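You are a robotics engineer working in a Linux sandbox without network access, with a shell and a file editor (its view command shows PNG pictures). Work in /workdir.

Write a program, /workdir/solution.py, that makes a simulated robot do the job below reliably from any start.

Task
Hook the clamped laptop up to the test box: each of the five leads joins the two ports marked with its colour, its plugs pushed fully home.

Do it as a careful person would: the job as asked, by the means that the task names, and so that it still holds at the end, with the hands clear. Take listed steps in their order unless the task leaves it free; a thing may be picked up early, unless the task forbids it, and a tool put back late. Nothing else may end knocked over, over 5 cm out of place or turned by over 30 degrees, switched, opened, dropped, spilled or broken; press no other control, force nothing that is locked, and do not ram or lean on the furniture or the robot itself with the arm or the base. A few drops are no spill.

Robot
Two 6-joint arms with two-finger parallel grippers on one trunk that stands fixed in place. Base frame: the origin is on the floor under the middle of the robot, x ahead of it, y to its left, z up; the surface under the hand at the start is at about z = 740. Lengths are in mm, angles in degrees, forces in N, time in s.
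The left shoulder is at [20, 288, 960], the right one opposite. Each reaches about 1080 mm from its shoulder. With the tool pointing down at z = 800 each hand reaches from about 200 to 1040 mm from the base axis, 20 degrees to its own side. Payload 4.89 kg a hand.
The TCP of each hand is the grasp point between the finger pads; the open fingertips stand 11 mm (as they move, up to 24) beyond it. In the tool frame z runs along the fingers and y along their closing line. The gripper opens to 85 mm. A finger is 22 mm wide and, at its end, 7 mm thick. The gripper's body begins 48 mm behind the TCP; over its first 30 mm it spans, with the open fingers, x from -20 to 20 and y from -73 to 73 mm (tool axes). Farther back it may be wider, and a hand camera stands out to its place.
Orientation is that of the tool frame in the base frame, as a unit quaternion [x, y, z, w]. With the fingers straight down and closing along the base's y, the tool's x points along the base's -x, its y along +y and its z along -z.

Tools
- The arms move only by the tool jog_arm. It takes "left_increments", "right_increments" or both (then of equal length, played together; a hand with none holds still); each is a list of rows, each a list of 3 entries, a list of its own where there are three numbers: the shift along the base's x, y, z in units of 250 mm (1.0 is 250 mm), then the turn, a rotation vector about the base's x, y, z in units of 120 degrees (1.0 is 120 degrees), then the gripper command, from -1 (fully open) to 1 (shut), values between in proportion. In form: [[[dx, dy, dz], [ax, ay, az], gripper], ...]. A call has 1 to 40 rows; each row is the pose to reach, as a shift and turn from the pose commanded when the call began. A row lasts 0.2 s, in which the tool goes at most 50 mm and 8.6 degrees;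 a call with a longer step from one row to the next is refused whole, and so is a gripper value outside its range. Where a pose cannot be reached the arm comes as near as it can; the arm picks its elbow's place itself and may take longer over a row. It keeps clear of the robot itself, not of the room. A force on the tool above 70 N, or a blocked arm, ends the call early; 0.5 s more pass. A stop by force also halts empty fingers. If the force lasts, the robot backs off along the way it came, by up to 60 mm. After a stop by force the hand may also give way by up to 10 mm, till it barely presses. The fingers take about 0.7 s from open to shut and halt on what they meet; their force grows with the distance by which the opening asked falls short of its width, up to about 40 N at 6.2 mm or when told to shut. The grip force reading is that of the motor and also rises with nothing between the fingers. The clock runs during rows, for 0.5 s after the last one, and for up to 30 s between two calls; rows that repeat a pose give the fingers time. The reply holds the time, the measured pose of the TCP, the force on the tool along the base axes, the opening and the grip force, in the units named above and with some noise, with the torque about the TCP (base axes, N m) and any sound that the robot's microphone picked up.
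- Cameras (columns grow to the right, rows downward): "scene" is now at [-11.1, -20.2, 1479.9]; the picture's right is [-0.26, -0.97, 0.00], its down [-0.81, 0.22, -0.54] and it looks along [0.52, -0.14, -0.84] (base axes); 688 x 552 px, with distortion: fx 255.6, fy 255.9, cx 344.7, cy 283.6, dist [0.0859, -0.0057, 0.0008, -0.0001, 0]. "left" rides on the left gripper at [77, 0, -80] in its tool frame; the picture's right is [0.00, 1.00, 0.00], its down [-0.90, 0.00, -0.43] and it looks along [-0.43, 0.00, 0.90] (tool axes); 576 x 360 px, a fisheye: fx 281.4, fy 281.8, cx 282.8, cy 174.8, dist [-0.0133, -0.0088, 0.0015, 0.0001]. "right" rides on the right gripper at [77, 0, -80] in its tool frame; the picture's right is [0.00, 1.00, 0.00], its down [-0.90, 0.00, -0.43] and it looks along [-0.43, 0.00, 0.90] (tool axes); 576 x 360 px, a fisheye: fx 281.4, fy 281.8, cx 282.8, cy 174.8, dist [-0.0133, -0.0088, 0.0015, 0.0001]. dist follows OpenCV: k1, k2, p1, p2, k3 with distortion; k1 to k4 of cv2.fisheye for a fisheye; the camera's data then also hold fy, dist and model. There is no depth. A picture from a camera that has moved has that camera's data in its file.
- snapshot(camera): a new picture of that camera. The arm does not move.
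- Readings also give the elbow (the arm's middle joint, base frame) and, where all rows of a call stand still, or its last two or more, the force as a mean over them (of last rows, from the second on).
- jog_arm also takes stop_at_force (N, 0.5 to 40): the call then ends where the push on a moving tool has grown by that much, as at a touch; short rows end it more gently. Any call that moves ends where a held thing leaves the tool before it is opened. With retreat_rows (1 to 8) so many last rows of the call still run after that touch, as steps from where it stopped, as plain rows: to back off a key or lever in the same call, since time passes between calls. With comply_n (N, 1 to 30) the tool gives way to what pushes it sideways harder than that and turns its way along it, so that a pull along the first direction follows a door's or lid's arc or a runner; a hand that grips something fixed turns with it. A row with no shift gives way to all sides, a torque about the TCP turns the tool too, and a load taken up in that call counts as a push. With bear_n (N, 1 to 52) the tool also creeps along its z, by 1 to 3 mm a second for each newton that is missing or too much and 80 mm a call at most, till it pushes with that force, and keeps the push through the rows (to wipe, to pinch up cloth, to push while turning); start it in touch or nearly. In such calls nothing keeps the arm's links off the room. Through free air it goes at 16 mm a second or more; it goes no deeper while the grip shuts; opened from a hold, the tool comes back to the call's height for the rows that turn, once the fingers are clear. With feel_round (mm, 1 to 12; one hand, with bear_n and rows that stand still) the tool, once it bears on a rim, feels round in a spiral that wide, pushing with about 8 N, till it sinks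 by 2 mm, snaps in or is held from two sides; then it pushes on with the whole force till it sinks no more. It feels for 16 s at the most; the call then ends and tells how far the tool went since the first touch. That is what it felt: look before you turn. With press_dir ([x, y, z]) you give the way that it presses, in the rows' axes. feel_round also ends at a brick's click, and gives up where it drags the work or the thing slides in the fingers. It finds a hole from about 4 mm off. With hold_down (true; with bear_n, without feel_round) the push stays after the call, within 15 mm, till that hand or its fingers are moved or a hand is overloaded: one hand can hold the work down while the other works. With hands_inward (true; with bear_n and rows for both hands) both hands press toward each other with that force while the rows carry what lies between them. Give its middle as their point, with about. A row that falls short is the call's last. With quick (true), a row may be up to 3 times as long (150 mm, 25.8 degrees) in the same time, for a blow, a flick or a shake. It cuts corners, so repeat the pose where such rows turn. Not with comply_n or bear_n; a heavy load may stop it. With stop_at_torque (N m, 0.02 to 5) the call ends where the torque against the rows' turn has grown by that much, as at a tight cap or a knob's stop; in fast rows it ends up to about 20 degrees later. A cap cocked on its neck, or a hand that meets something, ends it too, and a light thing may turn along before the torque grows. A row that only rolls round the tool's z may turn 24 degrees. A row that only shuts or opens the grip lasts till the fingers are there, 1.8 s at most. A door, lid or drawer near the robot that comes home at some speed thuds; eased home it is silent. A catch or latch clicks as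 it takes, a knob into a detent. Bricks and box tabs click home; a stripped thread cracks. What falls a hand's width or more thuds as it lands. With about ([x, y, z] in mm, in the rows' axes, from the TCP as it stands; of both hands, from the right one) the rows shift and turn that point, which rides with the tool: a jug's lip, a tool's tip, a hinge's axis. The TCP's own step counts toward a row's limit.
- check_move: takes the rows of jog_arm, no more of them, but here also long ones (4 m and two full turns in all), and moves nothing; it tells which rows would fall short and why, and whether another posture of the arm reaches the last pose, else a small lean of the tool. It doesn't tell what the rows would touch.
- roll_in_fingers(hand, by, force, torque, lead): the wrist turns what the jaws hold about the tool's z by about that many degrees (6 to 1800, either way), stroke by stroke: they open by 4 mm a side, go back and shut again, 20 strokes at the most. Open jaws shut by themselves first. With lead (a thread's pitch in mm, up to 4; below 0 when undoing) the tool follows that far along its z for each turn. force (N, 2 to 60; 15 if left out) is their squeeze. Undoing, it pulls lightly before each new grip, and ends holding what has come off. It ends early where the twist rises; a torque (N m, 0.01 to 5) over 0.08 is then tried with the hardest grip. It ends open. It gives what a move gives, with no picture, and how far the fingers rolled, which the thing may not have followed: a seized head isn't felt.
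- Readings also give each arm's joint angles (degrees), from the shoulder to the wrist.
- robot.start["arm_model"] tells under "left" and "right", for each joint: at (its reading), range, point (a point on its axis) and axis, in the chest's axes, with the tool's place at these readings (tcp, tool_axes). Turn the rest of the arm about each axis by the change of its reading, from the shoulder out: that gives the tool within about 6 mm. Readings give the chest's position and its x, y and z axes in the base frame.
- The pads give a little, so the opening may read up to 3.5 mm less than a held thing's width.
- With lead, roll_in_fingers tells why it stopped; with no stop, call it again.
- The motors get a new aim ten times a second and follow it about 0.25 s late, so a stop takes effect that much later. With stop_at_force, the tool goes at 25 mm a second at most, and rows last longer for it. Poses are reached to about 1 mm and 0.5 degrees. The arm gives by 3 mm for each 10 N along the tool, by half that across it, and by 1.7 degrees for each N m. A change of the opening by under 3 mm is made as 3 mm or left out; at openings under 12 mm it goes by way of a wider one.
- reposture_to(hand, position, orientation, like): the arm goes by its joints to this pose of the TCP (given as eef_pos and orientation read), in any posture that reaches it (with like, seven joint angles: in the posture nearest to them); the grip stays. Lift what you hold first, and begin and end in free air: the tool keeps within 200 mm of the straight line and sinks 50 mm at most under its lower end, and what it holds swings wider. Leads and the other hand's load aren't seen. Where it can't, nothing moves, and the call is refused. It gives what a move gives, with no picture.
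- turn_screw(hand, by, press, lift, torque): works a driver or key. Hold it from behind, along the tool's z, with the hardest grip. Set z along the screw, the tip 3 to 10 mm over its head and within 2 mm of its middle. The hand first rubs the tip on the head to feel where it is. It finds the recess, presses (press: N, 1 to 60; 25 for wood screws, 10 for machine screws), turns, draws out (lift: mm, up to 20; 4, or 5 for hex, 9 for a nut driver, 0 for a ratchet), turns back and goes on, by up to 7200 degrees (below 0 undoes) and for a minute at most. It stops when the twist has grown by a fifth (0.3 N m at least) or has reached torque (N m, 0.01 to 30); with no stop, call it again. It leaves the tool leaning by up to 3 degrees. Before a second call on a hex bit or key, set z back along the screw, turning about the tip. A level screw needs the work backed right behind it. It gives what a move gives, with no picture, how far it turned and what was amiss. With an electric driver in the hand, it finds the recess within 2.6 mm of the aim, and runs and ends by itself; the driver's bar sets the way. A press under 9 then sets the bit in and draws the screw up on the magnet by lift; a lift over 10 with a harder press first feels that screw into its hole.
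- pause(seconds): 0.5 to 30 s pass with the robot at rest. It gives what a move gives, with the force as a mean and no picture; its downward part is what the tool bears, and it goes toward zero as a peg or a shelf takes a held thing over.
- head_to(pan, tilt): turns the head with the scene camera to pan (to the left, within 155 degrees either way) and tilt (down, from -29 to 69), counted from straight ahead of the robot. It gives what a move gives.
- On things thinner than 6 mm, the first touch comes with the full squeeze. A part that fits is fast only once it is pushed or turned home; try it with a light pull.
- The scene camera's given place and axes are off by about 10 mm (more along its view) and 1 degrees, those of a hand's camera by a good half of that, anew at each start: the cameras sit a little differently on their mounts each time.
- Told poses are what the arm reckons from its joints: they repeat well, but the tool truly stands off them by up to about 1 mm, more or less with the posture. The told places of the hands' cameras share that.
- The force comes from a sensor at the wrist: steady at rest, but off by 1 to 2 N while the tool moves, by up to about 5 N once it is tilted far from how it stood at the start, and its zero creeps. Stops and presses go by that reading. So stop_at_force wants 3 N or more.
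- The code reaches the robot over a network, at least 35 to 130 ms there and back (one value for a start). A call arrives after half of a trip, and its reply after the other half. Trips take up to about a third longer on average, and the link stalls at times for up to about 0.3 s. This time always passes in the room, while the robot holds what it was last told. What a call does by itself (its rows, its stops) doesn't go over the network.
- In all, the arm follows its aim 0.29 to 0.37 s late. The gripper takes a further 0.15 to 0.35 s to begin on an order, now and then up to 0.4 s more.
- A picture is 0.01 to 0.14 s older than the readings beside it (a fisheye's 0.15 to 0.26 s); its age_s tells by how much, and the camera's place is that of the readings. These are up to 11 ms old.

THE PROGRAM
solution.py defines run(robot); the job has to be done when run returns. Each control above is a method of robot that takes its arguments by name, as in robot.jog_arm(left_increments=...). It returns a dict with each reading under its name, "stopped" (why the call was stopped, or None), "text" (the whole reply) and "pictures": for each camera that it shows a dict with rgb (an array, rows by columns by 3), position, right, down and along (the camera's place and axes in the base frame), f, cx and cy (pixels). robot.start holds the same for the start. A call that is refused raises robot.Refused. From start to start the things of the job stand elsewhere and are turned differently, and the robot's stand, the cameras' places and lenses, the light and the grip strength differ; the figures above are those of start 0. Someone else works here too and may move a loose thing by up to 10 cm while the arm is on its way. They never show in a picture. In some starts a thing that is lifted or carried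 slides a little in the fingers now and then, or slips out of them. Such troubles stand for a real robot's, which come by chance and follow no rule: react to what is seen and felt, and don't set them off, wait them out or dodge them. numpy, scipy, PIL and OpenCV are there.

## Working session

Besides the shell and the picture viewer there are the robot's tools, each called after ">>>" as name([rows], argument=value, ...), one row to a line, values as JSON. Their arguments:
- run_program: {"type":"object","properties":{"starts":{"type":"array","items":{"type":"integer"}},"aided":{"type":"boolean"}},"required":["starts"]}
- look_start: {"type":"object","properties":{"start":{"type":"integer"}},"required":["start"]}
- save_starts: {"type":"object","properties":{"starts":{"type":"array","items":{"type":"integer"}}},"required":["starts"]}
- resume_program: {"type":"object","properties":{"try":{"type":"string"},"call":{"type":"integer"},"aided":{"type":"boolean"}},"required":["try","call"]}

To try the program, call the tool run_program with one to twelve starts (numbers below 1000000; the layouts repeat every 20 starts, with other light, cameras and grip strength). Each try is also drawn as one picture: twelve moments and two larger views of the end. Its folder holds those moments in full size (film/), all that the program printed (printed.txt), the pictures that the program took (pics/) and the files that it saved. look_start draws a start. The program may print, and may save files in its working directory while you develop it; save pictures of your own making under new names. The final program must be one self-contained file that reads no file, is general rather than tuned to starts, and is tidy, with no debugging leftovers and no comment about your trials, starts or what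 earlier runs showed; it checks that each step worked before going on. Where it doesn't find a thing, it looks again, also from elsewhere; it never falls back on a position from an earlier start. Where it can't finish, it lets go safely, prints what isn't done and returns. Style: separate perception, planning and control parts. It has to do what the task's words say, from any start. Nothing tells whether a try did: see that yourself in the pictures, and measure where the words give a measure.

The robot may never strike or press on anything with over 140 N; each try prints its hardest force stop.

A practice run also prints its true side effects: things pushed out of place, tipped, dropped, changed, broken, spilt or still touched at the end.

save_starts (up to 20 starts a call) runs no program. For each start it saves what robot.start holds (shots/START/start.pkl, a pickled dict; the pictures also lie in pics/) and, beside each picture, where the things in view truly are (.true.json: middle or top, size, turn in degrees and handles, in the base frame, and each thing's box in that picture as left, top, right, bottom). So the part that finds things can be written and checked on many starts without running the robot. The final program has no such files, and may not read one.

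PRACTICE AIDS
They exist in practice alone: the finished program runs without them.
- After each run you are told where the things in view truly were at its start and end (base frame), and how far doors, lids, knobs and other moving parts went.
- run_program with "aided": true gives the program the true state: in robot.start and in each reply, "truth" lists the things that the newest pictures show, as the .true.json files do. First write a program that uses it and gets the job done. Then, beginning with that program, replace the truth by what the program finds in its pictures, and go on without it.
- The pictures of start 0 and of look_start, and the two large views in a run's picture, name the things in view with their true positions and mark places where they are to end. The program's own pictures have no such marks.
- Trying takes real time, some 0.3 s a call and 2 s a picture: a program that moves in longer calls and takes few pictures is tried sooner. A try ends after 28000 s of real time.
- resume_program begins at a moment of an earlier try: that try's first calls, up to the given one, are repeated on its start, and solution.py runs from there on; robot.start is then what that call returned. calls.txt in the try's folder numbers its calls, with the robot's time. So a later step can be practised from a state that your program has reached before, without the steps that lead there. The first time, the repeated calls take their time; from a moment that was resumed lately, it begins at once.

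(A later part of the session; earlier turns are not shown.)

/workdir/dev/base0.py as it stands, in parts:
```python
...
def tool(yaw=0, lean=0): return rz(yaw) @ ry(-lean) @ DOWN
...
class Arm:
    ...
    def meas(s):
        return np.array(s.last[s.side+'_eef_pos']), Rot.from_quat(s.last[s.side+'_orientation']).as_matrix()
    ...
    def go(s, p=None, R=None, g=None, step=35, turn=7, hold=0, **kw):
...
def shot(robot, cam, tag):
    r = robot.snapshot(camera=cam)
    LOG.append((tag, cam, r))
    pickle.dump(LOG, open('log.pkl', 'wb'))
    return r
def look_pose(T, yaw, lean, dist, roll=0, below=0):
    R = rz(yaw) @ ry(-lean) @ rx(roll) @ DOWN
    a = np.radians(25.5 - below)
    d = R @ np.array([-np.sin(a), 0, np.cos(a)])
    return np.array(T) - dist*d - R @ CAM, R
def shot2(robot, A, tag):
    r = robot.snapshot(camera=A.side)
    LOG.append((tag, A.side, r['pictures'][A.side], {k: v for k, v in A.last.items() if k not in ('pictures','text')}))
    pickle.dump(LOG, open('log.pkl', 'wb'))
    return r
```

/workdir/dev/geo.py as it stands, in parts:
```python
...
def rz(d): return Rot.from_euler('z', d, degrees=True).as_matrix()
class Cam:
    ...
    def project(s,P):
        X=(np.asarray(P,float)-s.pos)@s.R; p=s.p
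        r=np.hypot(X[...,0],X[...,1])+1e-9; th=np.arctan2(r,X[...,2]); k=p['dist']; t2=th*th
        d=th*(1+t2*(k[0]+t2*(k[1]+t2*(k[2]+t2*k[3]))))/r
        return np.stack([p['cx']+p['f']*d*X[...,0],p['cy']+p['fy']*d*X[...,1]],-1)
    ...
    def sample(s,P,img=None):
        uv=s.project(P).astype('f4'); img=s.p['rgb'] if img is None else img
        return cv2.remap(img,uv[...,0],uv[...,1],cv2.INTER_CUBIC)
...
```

View /workdir/tmp/box.png

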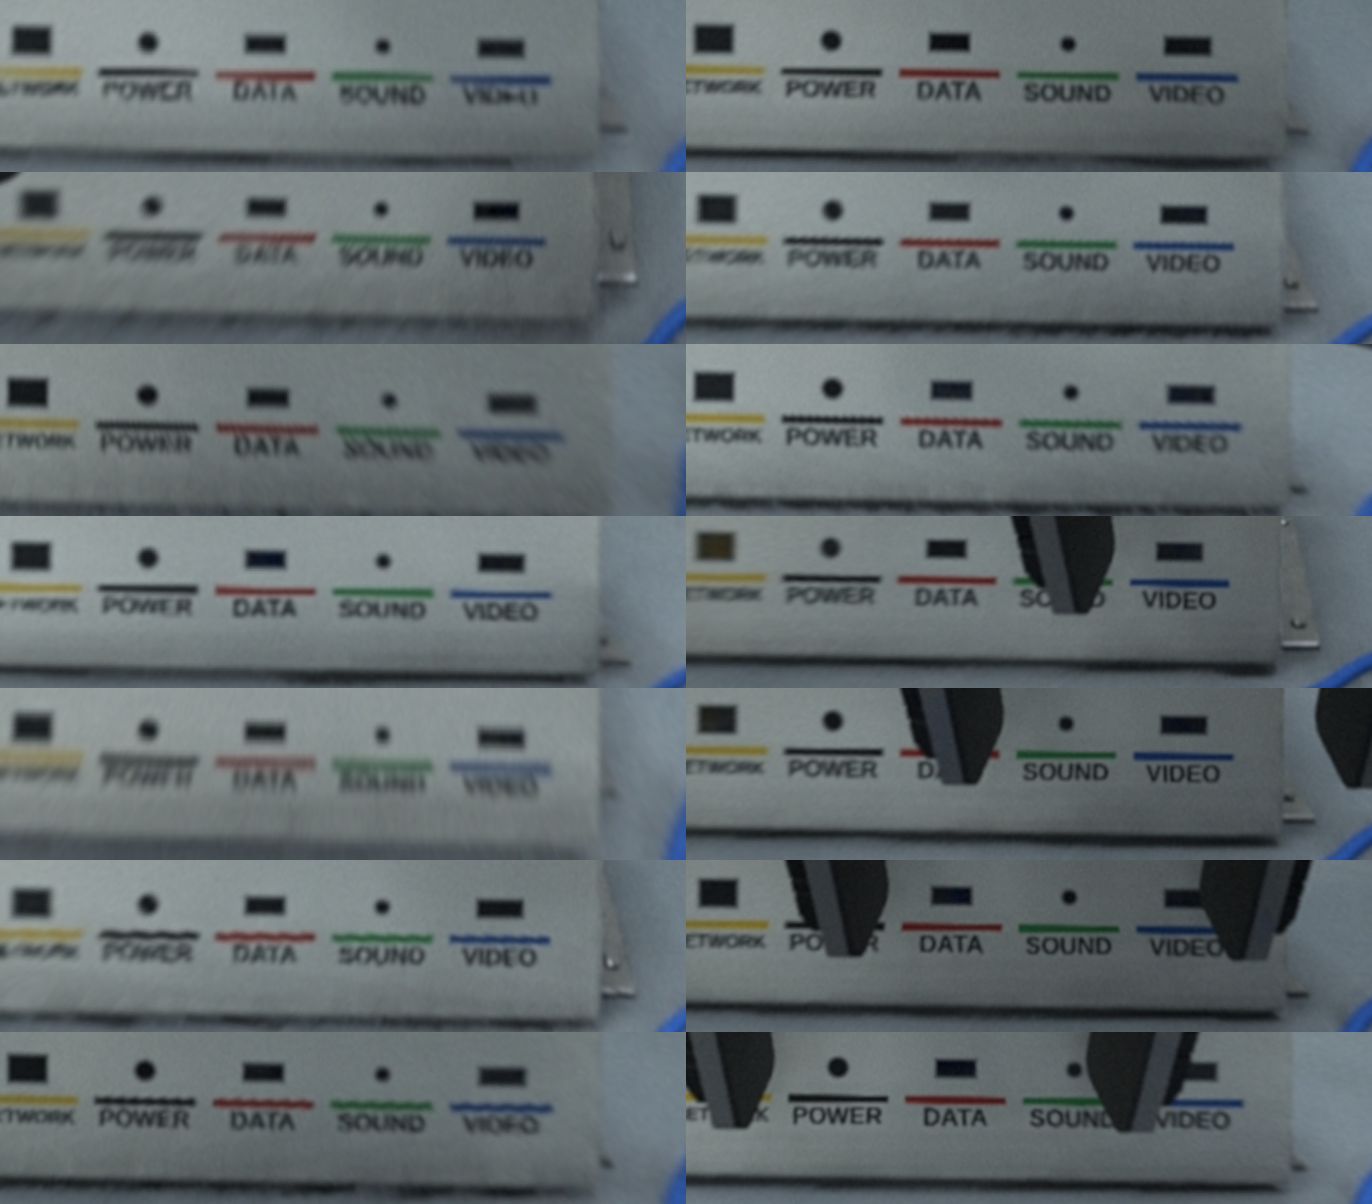

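View /workdir/tmp/laptop.png

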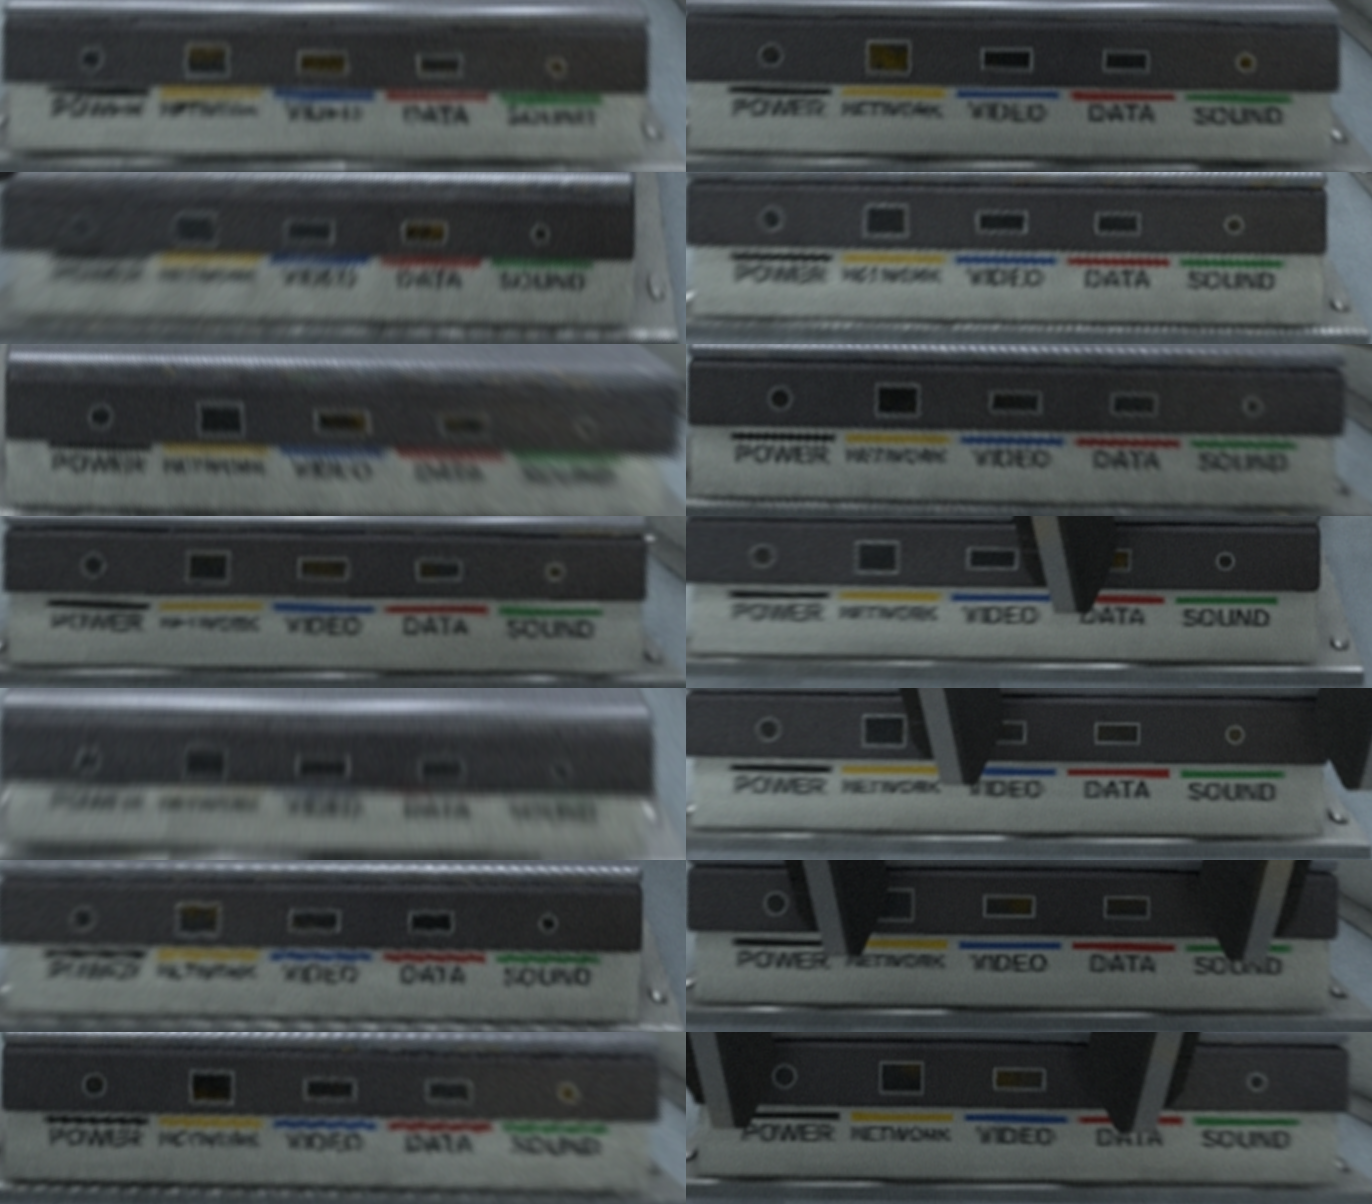

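```bash
cd /workdir; cat > tmp/c3.py <<'E'
import sys; sys.path.insert(0,'dev')
from geo import *; import pickle
from scipy.special import erf
from scipy.optimize import least_squares
np.set_printoptions(precision=2,suppress=True,linewidth=160)
L=pickle.load(open(sys.argv[1] if len(sys.argv)>1 else 'runs/004_start0/log.pkl','rb'))
HOLE={'y':(12.9,9.2,0),'k':(6.7,6.7,1),'r':(13.2,5.7,0),'g':(4.7,4.7,1),'b':(15.2,5.7,0)}
ORDER={'box':'ykrgb','laptop':'kybrg'}
def cover(u,v,w,h,rnd,su,sv):
    if rnd:
        r=np.hypot(u,v)+1e-6; s=np.hypot(su*u,sv*v)/r+1e-6
        return .5*(1+erf((w/2-r)/s/1.414))
    return .25*(erf((w/2-u)/su/1.414)+erf((w/2+u)/su/1.414))*(erf((h/2-v)/sv/1.414)+erf((h/2+v)/sv/1.414))
def measure(cam,P,yaw,c,search,free=False):
    w,h,rnd=HOLE[c]; ax=rz(yaw); eu=-ax[:,1]; ev=ax[:,2]
    p0=cam.project(P); J=np.stack([cam.project(P+eu)-p0,cam.project(P+ev)-p0],1); Ji=np.linalg.inv(J)
    su,sv=np.linalg.norm(Ji,axis=1)
    if not(20<p0[0]<556 and 15<p0[1]<345): return None
    U,V=np.meshgrid(np.arange(-w/2-3.5,w/2+3.6,.4),np.arange(-h/2-2.5,h/2+2.6,.4))
    g=cam.p['rgb'].astype('f4').mean(2)
    def res(x,ret=False):
        ww,hh=(w+x[3],h+x[4]) if free else (w,h)
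        I=cam.sample(P+(U+x[0])[...,None]*eu+(V+x[1])[...,None]*ev,g).ravel()
        s=abs(x[2])
        A=np.stack([np.ones(U.size),U.ravel(),V.ravel(),cover(U,V,ww,hh,rnd,su*s,sv*s).ravel(),cover(U,V,ww+1.4,hh+1.4,rnd,su*s,sv*s).ravel()],1)
        co=np.linalg.lstsq(A,I,rcond=None)[0]; r=(A@co-I)/(I.std()+1e-3)
        return (r,co) if ret else r
    x0=np.array([0,0,.9,0,0.])
    if search:
        best=min((np.mean(res(np.array([a,b,.9,0,0]))**2)+(res(np.array([a,b,.9,0,0]),1)[1][3]>0),a,b) for a in np.arange(-search,search+.1,1) for b in np.arange(-search*.7,search*.7+.1,1))
        x0[:2]=best[1:]
    n=5 if free else 3
    from scipy.optimize import minimize
    o=minimize(lambda x:np.mean(res(np.r_[x,np.zeros(5-n)])**2),x0[:n],method='Nelder-Mead',options=dict(xatol=.01,fatol=1e-5,initial_simplex=np.vstack([x0[:n],x0[:n]+.3*np.eye(n)])))
    x=np.r_[o.x,np.zeros(5-n)]
    return cam.project(P+x[0]*eu+x[1]*ev),o.fun,x,res(x,1)[1]
if __name__=='__main__':
  out={}
  for side in ('left','right'):
    m=np.zeros(6)
    pts={'box':np.array([[556,-222-41*(i-2),783-.7*(i-2)] for i in range(5)],float),'laptop':np.array([[562,72-41*(i-2),777-.5*(i-2)] for i in range(5)],float)}
    views=[(t.split('_')[0],p,t) for t,s,p,r in L if s==side and t!='fingers']
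    for it in range(3):
        obs=[]
        for vi,(d,p,t) in enumerate(views):
            if it==0 and 'near' in t: continue
            cam=Cam(p,m)
            for i,c in enumerate(ORDER[d]):
                o=measure(cam,pts[d][i],0,c,(7,2,0)[it])
                if o and o[1]<.3: obs.append((vi,d,i,o[0],o[1],o[2]))
        def f(x):
            cams=[Cam(p,x[:6]) for d,p,t in views]; Q={'box':x[6:21].reshape(5,3),'laptop':x[21:].reshape(5,3)}
            return np.concatenate([cams[vi].project(Q[d][i])-uv for vi,d,i,uv,*_ in obs])
        o=least_squares(f,np.r_[m,pts['box'].ravel(),pts['laptop'].ravel()],loss='soft_l1',f_scale=.4)
        m=o.x[:6]; pts={'box':o.x[6:21].reshape(5,3),'laptop':o.x[21:].reshape(5,3)}
        print(side,it,len(obs),'mount',m,'med',np.median(abs(o.fun)),'rms',o.fun.std())
    print(pts['box']);print(pts['laptop'])
    r=o.fun.reshape(-1,2)
    for vi,(d,p,t) in enumerate(views):
        k=[j for j,ob in enumerate(obs) if ob[0]==vi]
        if k: print(t,len(k),r[k].mean(0),r[k].std(0),np.array([obs[j][4] for j in k]),np.mean([obs[j][5][2] for j in k]).round(2))
    out[side]=(m,pts)
    for d in ORDER:
        for i,c in enumerate(ORDER[d]):
            xs=[measure(Cam(p,m),pts[d][i],0,c,0,True) for dd,p,t in views if dd==d and 'near' in t]
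            print(d,c,np.array([o[2][3:]+HOLE[c][:2] for o in xs if o and o[1]<.2]).mean(0))
  pickle.dump(out,open('tmp/cal0.pkl','wb'))
E
time python3 tmp/c3.py
```

```text
left 0 100 mount [ 2.57 -2.73  5.8  -0.29  0.42 -0.58] med 0.10601380534295402 rms 2.2955909727036774
left 1 148 mount [ 3.16 -3.01  6.5  -0.39  0.29 -0.76] med 0.11430173513093678 rms 1.6990842465078602
left 2 148 mount [ 3.17 -3.06  6.5  -0.4   0.29 -0.75] med 0.11626267659265466 rms 1.6515712430410219
[[ 554.15 -139.3   781.72]
 [ 554.32 -179.17  781.55]
 [ 554.4  -219.07  781.63]
 [ 554.46 -258.97  781.57]
 [ 554.5  -298.87  781.49]]
[[554.06 151.86 781.57]
 [554.21 113.96 781.5 ]
 [554.26  75.99 781.48]
 [554.37  37.99 781.45]
 [554.59   0.02 781.28]]
laptop 5 [ 0.1  -0.16] [0.11 0.06] [0.17 0.07 0.09 0.09 0.1 ] 1.02
laptop 5 [-0.07 -0.09] [0.03 0.06] [0.25 0.16 0.09 0.08 0.14] 1.01
laptop 5 [ 0.02 -0.03] [0.04 0.1 ] [0.12 0.07 0.07 0.1  0.22] 1.02
laptop 5 [0.21 0.08] [0.05 0.08] [0.14 0.05 0.05 0.07 0.1 ] 1.04
laptop 5 [ 0.19 -0.03] [0.05 0.18] [0.28 0.22 0.1  0.07 0.19] 0.98
laptop 5 [-0.04 -0.12] [0.09 0.07] [0.12 0.07 0.06 0.06 0.13] 1.03
laptop 5 [0.   0.33] [0.02 0.05] [0.13 0.04 0.04 0.06 0.09] 1.06
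laptop 5 [-0.21  0.23] [0.06 0.09] [0.14 0.06 0.06 0.07 0.08] 1.04
laptop 5 [-0.02 -0.12] [0.09 0.05] [0.12 0.05 0.05 0.04 0.08] 1.04
laptop 5 [ 0.06 -0.23] [0.04 0.05] [0.1  0.04 0.06 0.05 0.11] 1.04
laptop_near 4 [-0.06 -0.06] [0.01 0.04] [0.14 0.03 0.05 0.08] 0.97
laptop_near 4 [ 0.05 -0.06] [0.18 0.04] [0.11 0.06 0.06 0.07] 0.96
laptop_near 5 [-0.16  1.39] [0.21 2.3 ] [0.09 0.24 0.03 0.04 0.14] 1.6
laptop_near 5 [ 0.12 -1.15] [0.18 2.32] [0.07 0.05 0.04 0.08 0.1 ] 2.92
laptop_near 5 [-1.83 -0.24] [3.28 0.56] [0.09 0.05 0.1  0.06 0.11] 2.93
box 5 [0.08 0.07] [0.04 0.03] [0.   0.   0.01 0.   0.01] 1.07
box 5 [-0.07 -0.35] [0.06 0.05] [0.01 0.01 0.01 0.01 0.01] 1.08
box 5 [-0.16  0.39] [0.05 0.01] [0.01 0.   0.01 0.01 0.01] 1.05
box 5 [0.27 0.16] [0.05 0.04] [0.   0.   0.01 0.   0.  ] 1.14
box 5 [-0.02  0.01] [0.09 0.04] [0.01 0.01 0.01 0.01 0.01] 0.98
box 5 [ 0.   -0.04] [0.06 0.02] [0.   0.   0.01 0.   0.  ] 1.09
box 5 [ 0.   -0.02] [0.02 0.03] [0. 0. 0. 0. 0.] 1.12
box 5 [0.01 0.07] [0.08 0.07] [0. 0. 0. 0. 0.] 1.11
box 5 [0.02 0.26] [0.05 0.05] [0. 0. 0. 0. 0.] 1.09
box 5 [ 0.01 -0.14] [0.05 0.05] [0. 0. 0. 0. 0.] 1.1
box_near 5 [-0.62 -1.85] [0.78 3.73] [0.   0.   0.   0.17 0.  ] 1.72
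box_near 5 [ 0.03 -3.98] [0.41 7.73] [0.   0.   0.12 0.   0.  ] 2.83
box_near 5 [0.31 0.19] [1.41 0.31] [0.   0.23 0.01 0.   0.17] 1.94
box_near 5 [ 0.71 -2.88] [0.68 5.2 ] [0.16 0.   0.01 0.16 0.19] 4.3
box_near 5 [-0.54  0.2 ] [0.73 0.06] [0.   0.   0.12 0.1  0.  ] 2.5
box y [11.47 10.4 ]
box k [6.38 6.89]
box r [11.14  8.38]
box g [3.91 4.3 ]
box b [14.6   5.93]
laptop k [6.24 7.21]
laptop y [12.93  8.99]
laptop b [13.38  8.31]
laptop r [11.92  4.44]
laptop g [5.   4.62]
right 0 99 mount [ 1.41 -1.37  2.04 -0.56 -0.17 -0.47] med 0.13013216836333186 rms 4.043142341596931
right 1 148 mount [ 1.41 -2.12  1.75 -0.73 -0.16 -0.31] med 0.11026968714517693 rms 1.6491572743206537
right 2 147 mount [ 1.49 -2.12  1.73 -0.73 -0.18 -0.3 ] med 0.11540234904525448 rms 0.9094862822329512
[[ 554.31 -139.23  782.16]
 [ 554.34 -179.18  782.04]
 [ 554.54 -219.16  782.02]
 [ 554.28 -259.08  782.11]
 [ 554.21 -299.01  782.08]]
[[554.   151.78 781.95]
 [554.05 113.82 781.9 ]
 [554.06  75.8  781.85]
 [554.08  37.8  781.74]
 [554.1   -0.27 781.79]]
laptop 5 [-0.   -0.11] [0.07 0.11] [0.16 0.1  0.07 0.07 0.12] 0.91
laptop 5 [-0.03 -0.09] [0.08 0.12] [0.21 0.11 0.08 0.1  0.1 ] 0.92
laptop 5 [-0.04 -0.16] [0.05 0.02] [0.14 0.06 0.07 0.12 0.19] 0.93
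laptop 5 [-0.07 -0.1 ] [0.08 0.05] [0.11 0.08 0.05 0.04 0.08] 0.94
laptop 4 [0.27 0.21] [0.1  0.17] [0.22 0.1  0.12 0.2 ] 0.86
laptop 5 [-0.18  0.03] [0.04 0.08] [0.1  0.06 0.05 0.05 0.11] 0.93
laptop 5 [ 0.06 -0.2 ] [0.1  0.04] [0.11 0.06 0.05 0.07 0.12] 0.91
laptop 5 [0.14 0.16] [0.1  0.06] [0.12 0.04 0.03 0.05 0.12] 0.95
laptop 5 [-0.09 -0.02] [0.06 0.03] [0.16 0.04 0.05 0.04 0.08] 0.94
laptop 5 [ 0.11 -0.04] [0.05 0.06] [0.12 0.04 0.05 0.06 0.15] 0.93
laptop_near 4 [ 0.18 -0.18] [0.02 0.05] [0.12 0.03 0.06 0.09] 0.86
laptop_near 4 [-0.18  0.17] [0.07 0.07] [0.11 0.06 0.04 0.1 ] 0.89
laptop_near 5 [0.28 0.31] [0.68 0.62] [0.12 0.26 0.04 0.04 0.17] 1.61
laptop_near 5 [-1.    0.48] [2.1  0.69] [0.09 0.05 0.04 0.11 0.12] 2.62
laptop_near 5 [-1.99 -0.04] [3.97 0.14] [0.09 0.05 0.13 0.05 0.12] 2.73
box 5 [ 0.04 -0.13] [0.08 0.05] [0.   0.   0.01 0.   0.  ] 0.97
box 5 [ 0.3  -0.05] [0.1  0.06] [0.01 0.01 0.01 0.   0.01] 0.94
box 5 [-0.04 -0.07] [0.05 0.03] [0.   0.   0.01 0.01 0.01] 0.94
box 5 [0.02 0.29] [0.04 0.07] [0. 0. 0. 0. 0.] 1.0
box 5 [0.06 0.03] [0.07 0.09] [0.01 0.01 0.01 0.01 0.01] 0.87
box 5 [0.01 0.15] [0.06 0.04] [0. 0. 0. 0. 0.] 0.97
box 5 [0.11 0.1 ] [0.08 0.05] [0. 0. 0. 0. 0.] 0.95
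box 5 [0.15 0.22] [0.04 0.05] [0. 0. 0. 0. 0.] 0.98
box 5 [-0.38  0.03] [0.01 0.08] [0. 0. 0. 0. 0.] 0.99
box 5 [-0.02  0.14] [0.04 0.04] [0. 0. 0. 0. 0.] 0.97
box_near 5 [-0.24 -0.15] [0.12 0.14] [0.   0.   0.   0.21 0.  ] 1.05
box_near 5 [ 0.94 -0.62] [1.98 1.14] [0.   0.   0.13 0.   0.  ] 2.58
box_near 5 [0.3  0.06] [1.73 0.44] [0.   0.21 0.   0.   0.17] 1.87
box_near 5 [ 1.16 -1.04] [2.29 1.62] [0.15 0.   0.   0.14 0.2 ] 4.1
box_near 5 [-0.38  0.02] [0.66 0.04] [0.   0.   0.13 0.13 0.  ] 2.38
box y [10.97  9.73]
box k [6.61 6.87]
box r [12.32  5.1 ]
box g [5.97 4.05]
box b [14.65  5.85]
laptop k [6.24 7.2 ]
laptop y [12.9   8.98]
laptop b [13.85  6.51]
laptop r [11.67  9.23]
laptop g [4.84 4.2 ]
real	1m3.229s
user	1m3.263s
sys	0m0.167s
```

```bash
cd /workdir; cat > tmp/c4.py <<'E'
import sys; sys.path.insert(0,'dev')
from geo import *; import pickle
cal=pickle.load(open('tmp/cal0.pkl','rb'))
L=pickle.load(open('runs/003_start0/log.pkl','rb'))
pl=[r for r in L if r[0]=='plug']
spec=[(0,(469,-27),171+90,753),(1,(383,-76),-156+90,745),(2,(286,-110),165+90,749),(3,(480,-222),28+90,751),(4,(318,-230),26+90,745.5)]
ims=[]
for i,c,yaw,z in spec:
    t,s,r=pl[i]; cam=Cam(r['pictures'][s],cal[s][0])
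    U,V=np.meshgrid(np.arange(-35,35,.05),np.arange(14,-14,-.05))
    P=np.stack([U,V,0*U],-1)@rz(yaw).T+[*c,z]
    im=cam.sample(P)[...,::-1].copy(); im=np.clip(im*1.5,0,255).astype('u1')
    for k in range(-35,35,1): cv2.line(im,(int((k+35)*20),0),(int((k+35)*20),30 if k%5==0 else 10),(255,255,255),1)
    for k in range(-14,14,1): cv2.line(im,(0,int((k+14)*20)),(30 if k%5==0 else 10,int((k+14)*20)),(255,255,255),1)
    ims.append(cv2.resize(im,None,fx=.5,fy=.5,interpolation=cv2.INTER_AREA))
ims.append(ims[0]*0)
cv2.imwrite('tmp/a.png',np.hstack([np.vstack(ims[:3]),np.vstack(ims[3:])]))
L=pickle.load(open('runs/004_start0/log.pkl','rb'))
f=[(p,r) for t,s,p,r in L if t=='fingers' and s=='left']
print([r['left_opening'] for p,r in f])
ims=[np.clip(p['rgb'][::-1,::-1,::-1]*1.6,0,255).astype('u1') for p,r in f]
cv2.imwrite('tmp/b.png',np.vstack([np.hstack(ims[:3]),np.hstack(ims[3:])]))
E
python3 tmp/c4.py
```

```text
[64.2, 42.6, 25.1, 17.1, 0.0, 85.1]
```

View /workdir/tmp/a.png

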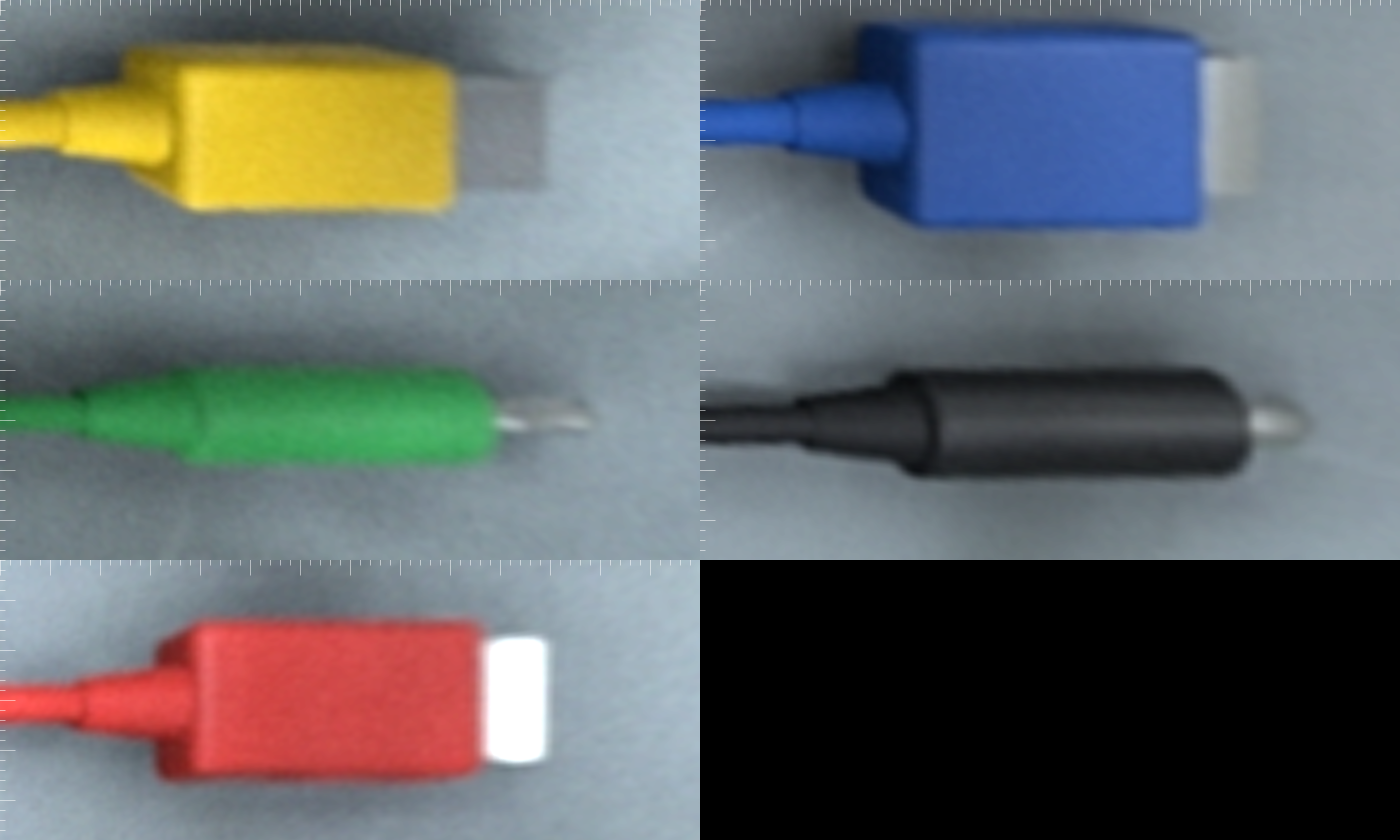

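View /workdir/tmp/b.png

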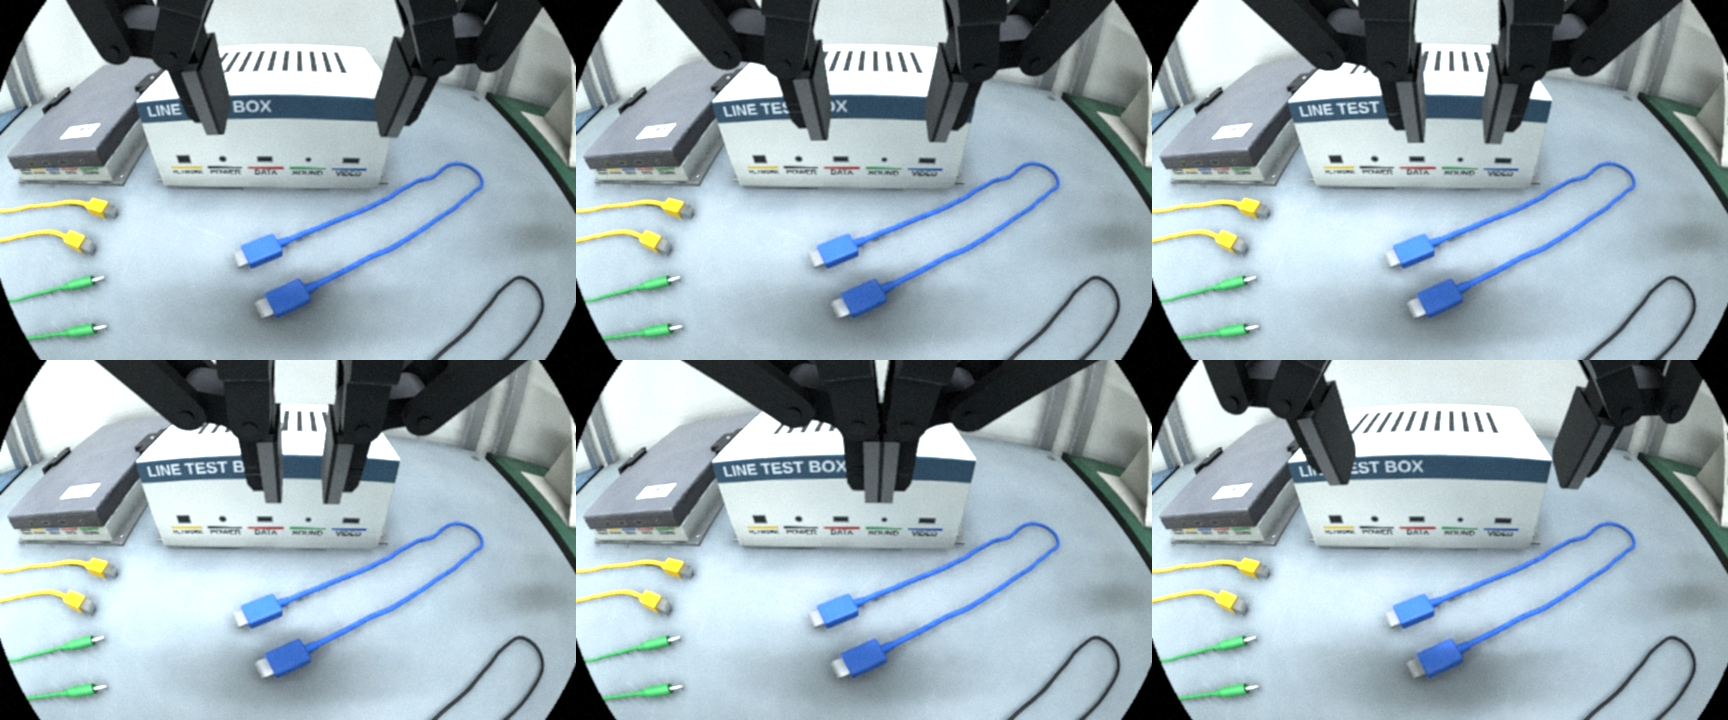

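```bash
cd /workdir; cat >> dev/base0.py <<'E'
def gcmd(o): return 1 - 2*o/85
def F(A):
    r = A.last; k = A.side+'_mean force'
    return np.array(r[k] if k in r else r[A.side+'_force'])
def say(A, tag):
    r = A.last; s = A.side
    known = ('time_s','left','right','chest','head')
    extra = [l for l in r['text'].split('\n') if not l.startswith(known)]
    print(tag, 'cmd', A.p.round(1), 'pos', r[s+'_eef_pos'], 'rot', Rot.from_matrix(A.meas()[1] @ A.R.T).as_rotvec(degrees=True).round(1), 'F', F(A).round(1), 'M', r[s+'_moment'], 'op', r[s+'_opening'], r[s+'_gripper_force'], extra)
def heading(d): return np.array([np.cos(np.radians(d)), np.sin(np.radians(d)), 0])
def grasp(A, c, yaw, front, w, lean=20):
    p = np.array([c[0], c[1], 0]) + heading(yaw)*(front-22.5)
    A.go(p+[0,0,860], tool(yaw,lean), g=gcmd(w+16))
    A.go(p+[0,0,790], hold=3); shot2(A.r, A, 'above')
    A.go(p+[0,0,772], hold=2); say(A,'low')
    A.go(p+[0,0,760], step=2, stop_at_force=4); say(A,'touch')
    A.go(A.meas()[0]+[0,0,1.5], tool(yaw,lean), hold=3); say(A,'up'); shot2(A.r, A, 'around')
    A.go(g=1, hold=4); say(A,'shut'); shot2(A.r, A, 'shut')
    A.go(A.p+[0,0,60], step=15, hold=3); say(A,'lift'); shot2(A.r, A, 'lift')
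E
cat dev/base0.py > solution.py; cat >> solution.py <<'E'
def run(robot):
    L, R = Arm(robot,'left'), Arm(robot,'right')
    R.go([480,-500,1000], tool(0,0))
    grasp(L, (286,-110), -105, 13.5, 16)
    L.go([420,38,830], tool(0,20), step=20, turn=5, hold=3); say(L,'mid'); shot2(robot, L, 'mid')
    p,Q = look_pose([435,38,812], 90, 50, 210)
    R.go(p+[0,-50,60],Q); R.go(p,Q,hold=3); shot2(robot, R, 'side')
    R.go(p+[0,-100,80],Q); R.go([480,-500,1000], tool(0,0))
    L.go([505,38,803], hold=3); say(L,'pre'); shot2(robot, L, 'pre'); shot(robot,'scene','scene')
E
```

```text
(no output)
```

>>> run_program(starts=[0], aided=true)

```text
start 0: the program ran to its end; ended at 35 s after 22 calls; force stops 0; side effects: lt data lead a is still touched; picture: runs/005_start0/film.png
truly, at the start (base frame, mm): black power lead middle [367.0, -383.0, 743.0]; black power plug middle [318.0, -230.0, 745.0], turned 26.0 degrees; black power plug middle [275.0, -251.0, 745.0], turned 26.0 degrees; yellow network lead middle [482.0, 127.0, 743.0]; yellow network plug middle [516.0, -35.0, 746.0], turned 171.0 degrees; yellow network plug middle [469.0, -27.0, 746.0], turned 171.0 degrees; blue video lead middle [533.0, -372.0, 743.0]; blue video plug middle [480.0, -222.0, 745.0], turned 28.0 degrees; blue video plug middle [437.0, -244.0, 745.0], turned 28.0 degrees; red data lead middle [295.0, 50.0, 744.0]; red data plug middle [286.0, -110.0, 744.0], turned 165.0 degrees; red data plug middle [239.0, -99.0, 744.0], turned 166.0 degrees; green sound lead middle [340.0, 81.0, 742.0]; green sound plug middle [427.0, -56.0, 745.0], turned -156.0 degrees; green sound plug middle [383.0, -76.0, 745.0], turned -156.0 degrees
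truly, at the end (base frame, mm): black power lead middle [367.0, -383.0, 743.0]; black power plug middle [318.0, -230.0, 745.0], turned 26.0 degrees; black power plug middle [275.0, -251.0, 745.0], turned 26.0 degrees; yellow network lead middle [482.0, 127.0, 743.0]; yellow network plug middle [516.0, -35.0, 746.0], turned 171.0 degrees; yellow network plug middle [469.0, -27.0, 746.0], turned 171.0 degrees; blue video lead middle [533.0, -372.0, 743.0]; blue video plug middle [480.0, -222.0, 745.0], turned 28.0 degrees; blue video plug middle [437.0, -244.0, 745.0], turned 28.0 degrees; red data lead middle [317.0, 79.0, 750.0]; red data plug middle [514.0, 38.0, 781.0], turned -90.0 degrees; red data plug middle [239.0, -98.0, 744.0], turned 168.0 degrees; green sound lead middle [340.0, 81.0, 742.0]; green sound plug middle [427.0, -56.0, 745.0], turned -156.0 degrees; green sound plug middle [383.0, -76.0, 745.0], turned -156.0 degrees
low cmd [ 288.3 -101.3  772. ] pos [288.4, -101.5, 772.2] rot [ 0.  -0.1  0.1] F [ 0.2 -1.5  0.2] M [0.26, 0.03, -0.02] op 32.3 0.0 []
stopped stopped in row 5 (left hand): the force on the tool changed by as much as was asked; the commanded pose now lies on the row's line, as far along as the tool got
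touch cmd [ 288.5 -101.6  765.4] pos [288.5, -101.6, 765.4] rot [0. 0. 0.] F [ 0.  -1.8  1.5] M [0.26, 0.03, 0.0] op 32.3 0.3 ["stopped in row 5 (left hand): the force on the tool changed by as much as was asked; the commanded pose now lies on the row's line, as far along as the tool got"]
up cmd [ 288.5 -101.6  766.9] pos [288.2, -101.3, 766.3] rot [ 0.  -0.1  0.1] F [-0.1 -1.6  0.6] M [0.21, 0.01, 0.01] op 32.3 0.0 []
shut cmd [ 288.5 -101.6  766.9] pos [288.2, -101.3, 766.3] rot [ 0.  -0.1  0.1] F [-0.1 -1.5  0.5] M [0.21, -0.01, -0.01] op 16.0 39.9 []
lift cmd [ 288.5 -101.6  826.9] pos [288.2, -101.1, 826.3] rot [ 0.  -0.1  0.1] F [ 0.1 -1.1 -0.5] M [0.16, 0.08, -0.06] op 16.0 39.8 []
mid cmd [420.  38. 830.] pos [419.7, 37.8, 829.6] rot [ 0.2  0.2 -0.1] F [-2.2  0.6 -0. ] M [-0.09, -0.3, -0.06] op 16.0 39.7 []
pre cmd [505.  38. 803.] pos [505.0, 38.4, 803.0] rot [-0.2  0.1 -0. ] F [-2.1  0.4  0. ] M [-0.07, -0.31, -0.02] op 16.0 39.8 []
```

```bash
cd /workdir; cat > tmp/lv.py <<'E'
import sys, pickle, cv2, numpy as np
# lv.py run cols scale idx...
L=pickle.load(open(sys.argv[1]+'/log.pkl','rb')); cols=int(sys.argv[2]); sc=float(sys.argv[3])
idx=[int(a) for a in sys.argv[4:]] or range(len(L))
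ims=[]
for i in idx:
    e=L[i]; p=e[2] if 'rgb' in e[2] else e[2]['pictures'][e[1]]
    im=p['rgb'][...,::-1]
    if e[1]!='scene': im=im[::-1,::-1]
    else: im=im[100:460,56:632]
    im=cv2.resize(np.clip(im*1.3,0,255).astype('u1'),None,fx=sc,fy=sc,interpolation=cv2.INTER_CUBIC)
    cv2.putText(im,f'{i} {e[0]} {e[1]}',(5,18),0,.55,(0,255,255),1); ims.append(im)
while len(ims)%cols: ims.append(ims[0]*0)
cv2.imwrite('tmp/a.png',np.vstack([np.hstack(ims[i:i+cols]) for i in range(0,len(ims),cols)]))
E
python3 tmp/lv.py runs/005_start0 2 1.4 1 2 4 5 6 7
```

```text
(no output)
```

View /workdir/tmp/a.png

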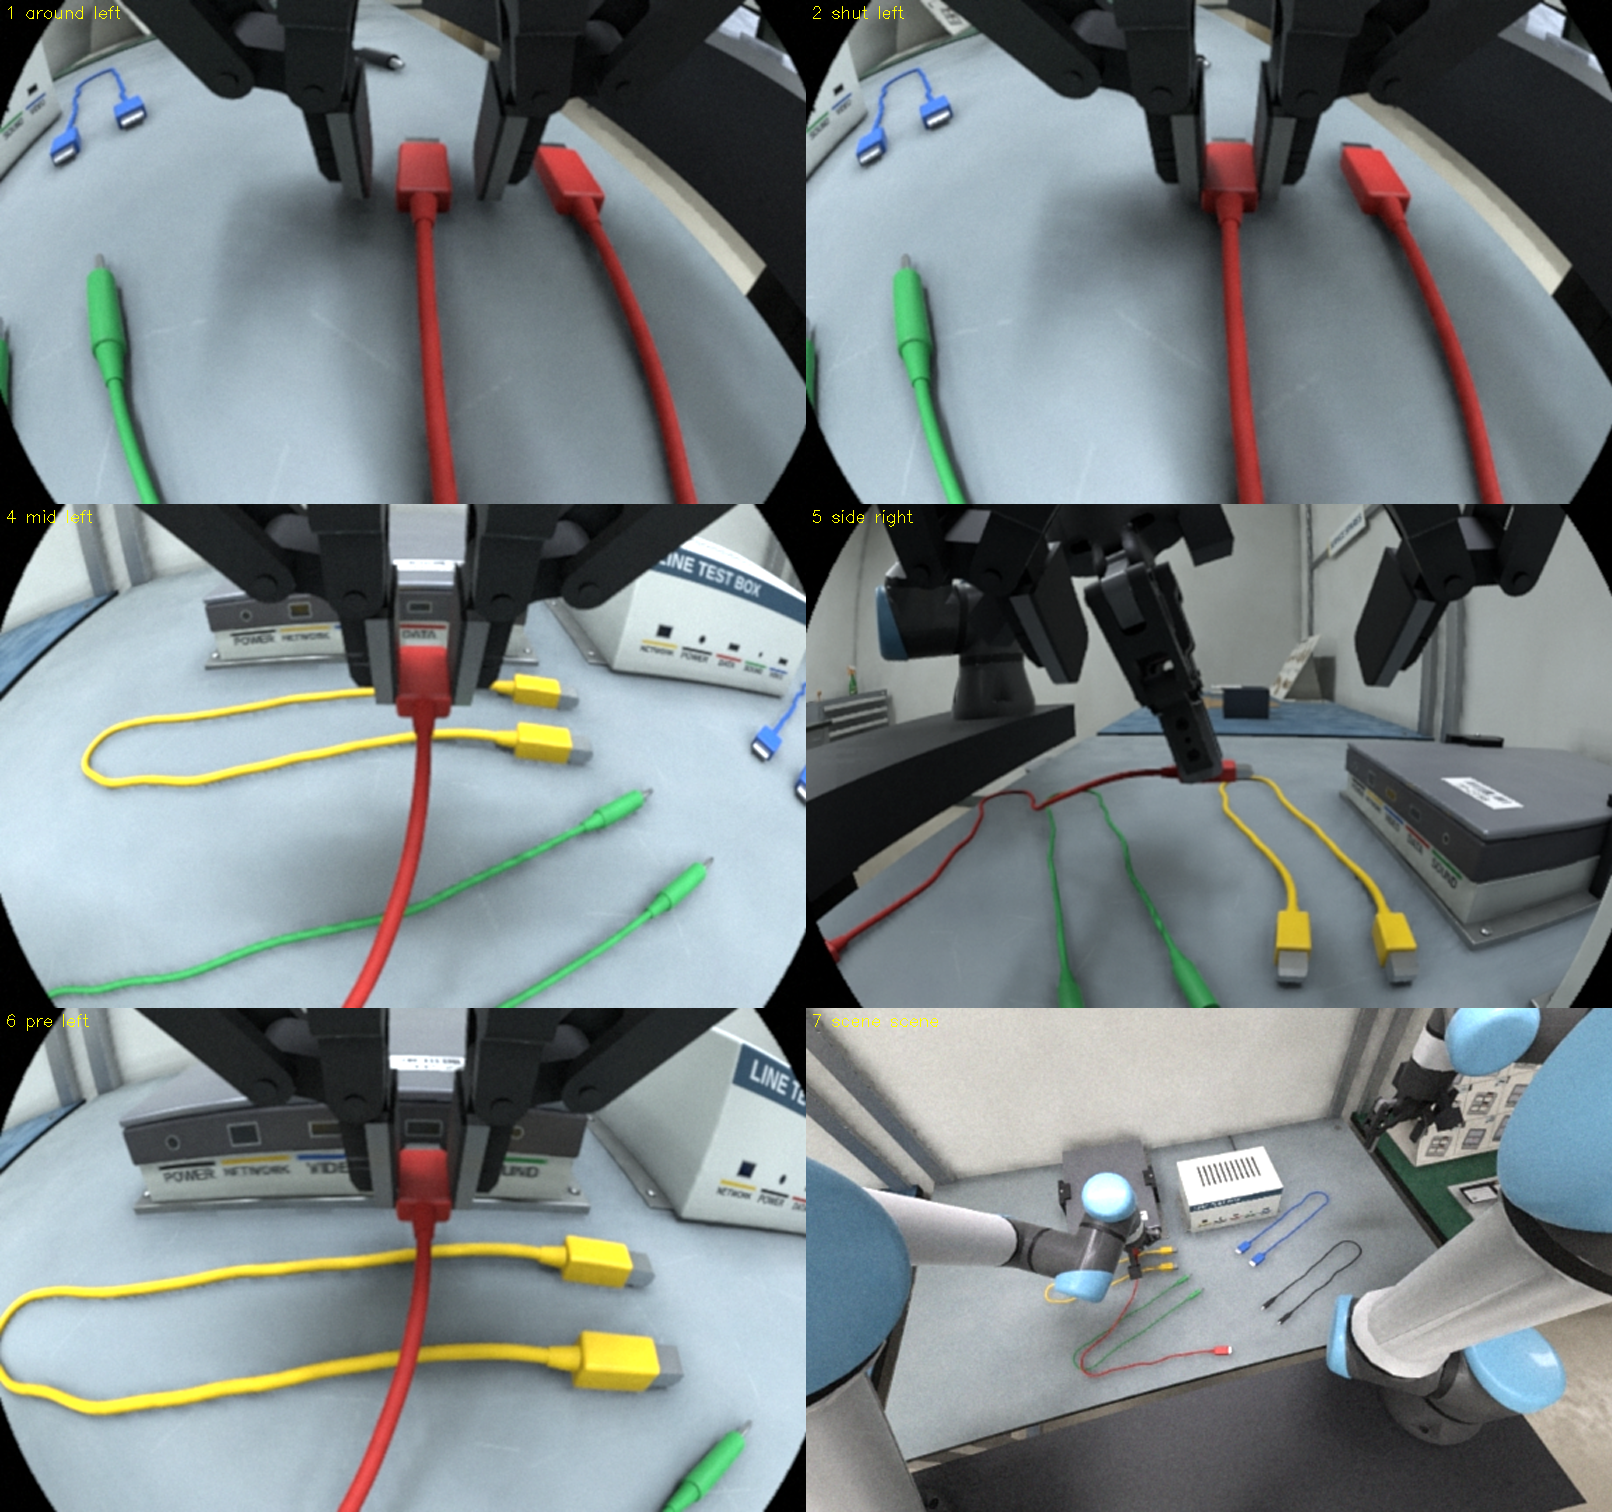

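```bash
cd /workdir; cat dev/base0.py > solution.py; cat >> solution.py <<'E'
def run(robot):
    L = Arm(robot,'left'); L.g = 1
    L.go([515,37.7,803.3], tool(0,20), hold=3); say(L,'pre')
    for dy,dz in [(0,0),(0,.7),(0,1.4),(0,2.1),(0,2.8),(0,-.7),(0,-1.4),(0,-2.1),(0,-2.8),(.7,0),(1.4,0),(2.1,0),(-.7,0),(-1.4,0),(-2.1,0)]:
        L.go([517,37.7+dy,803.3+dz], tool(0,20), hold=1)
        L.go([525,37.7+dy,803.3+dz], step=1, stop_at_force=5)
        L.go(hold=2); say(L,f'{dy} {dz}')
        L.go([517,37.7+dy,803.3+dz], tool(0,20), step=4)
    L.go([517,37.7,803.3], tool(0,20), hold=1)
    for x in np.arange(519,542,1.):
        L.go([x,37.7,803.3], hold=2); say(L,'in')
        if F(L)[0] < -45: break
    shot2(robot, L, 'home')
    L.go([531,37.7,803.3], hold=2); say(L,'back')
    L.go(g=gcmd(26), hold=5); say(L,'open'); shot2(robot, L, 'open')
    L.go(L.p+[-10,0,50], hold=3); shot2(robot, L, 'open')
E
cat runs/005_start0/calls.txt | tail -4
```

```text
19 33.3 s jog_arm
20 35.1 s jog_arm
21 35.1 s snapshot
22 35.2 s snapshot
```

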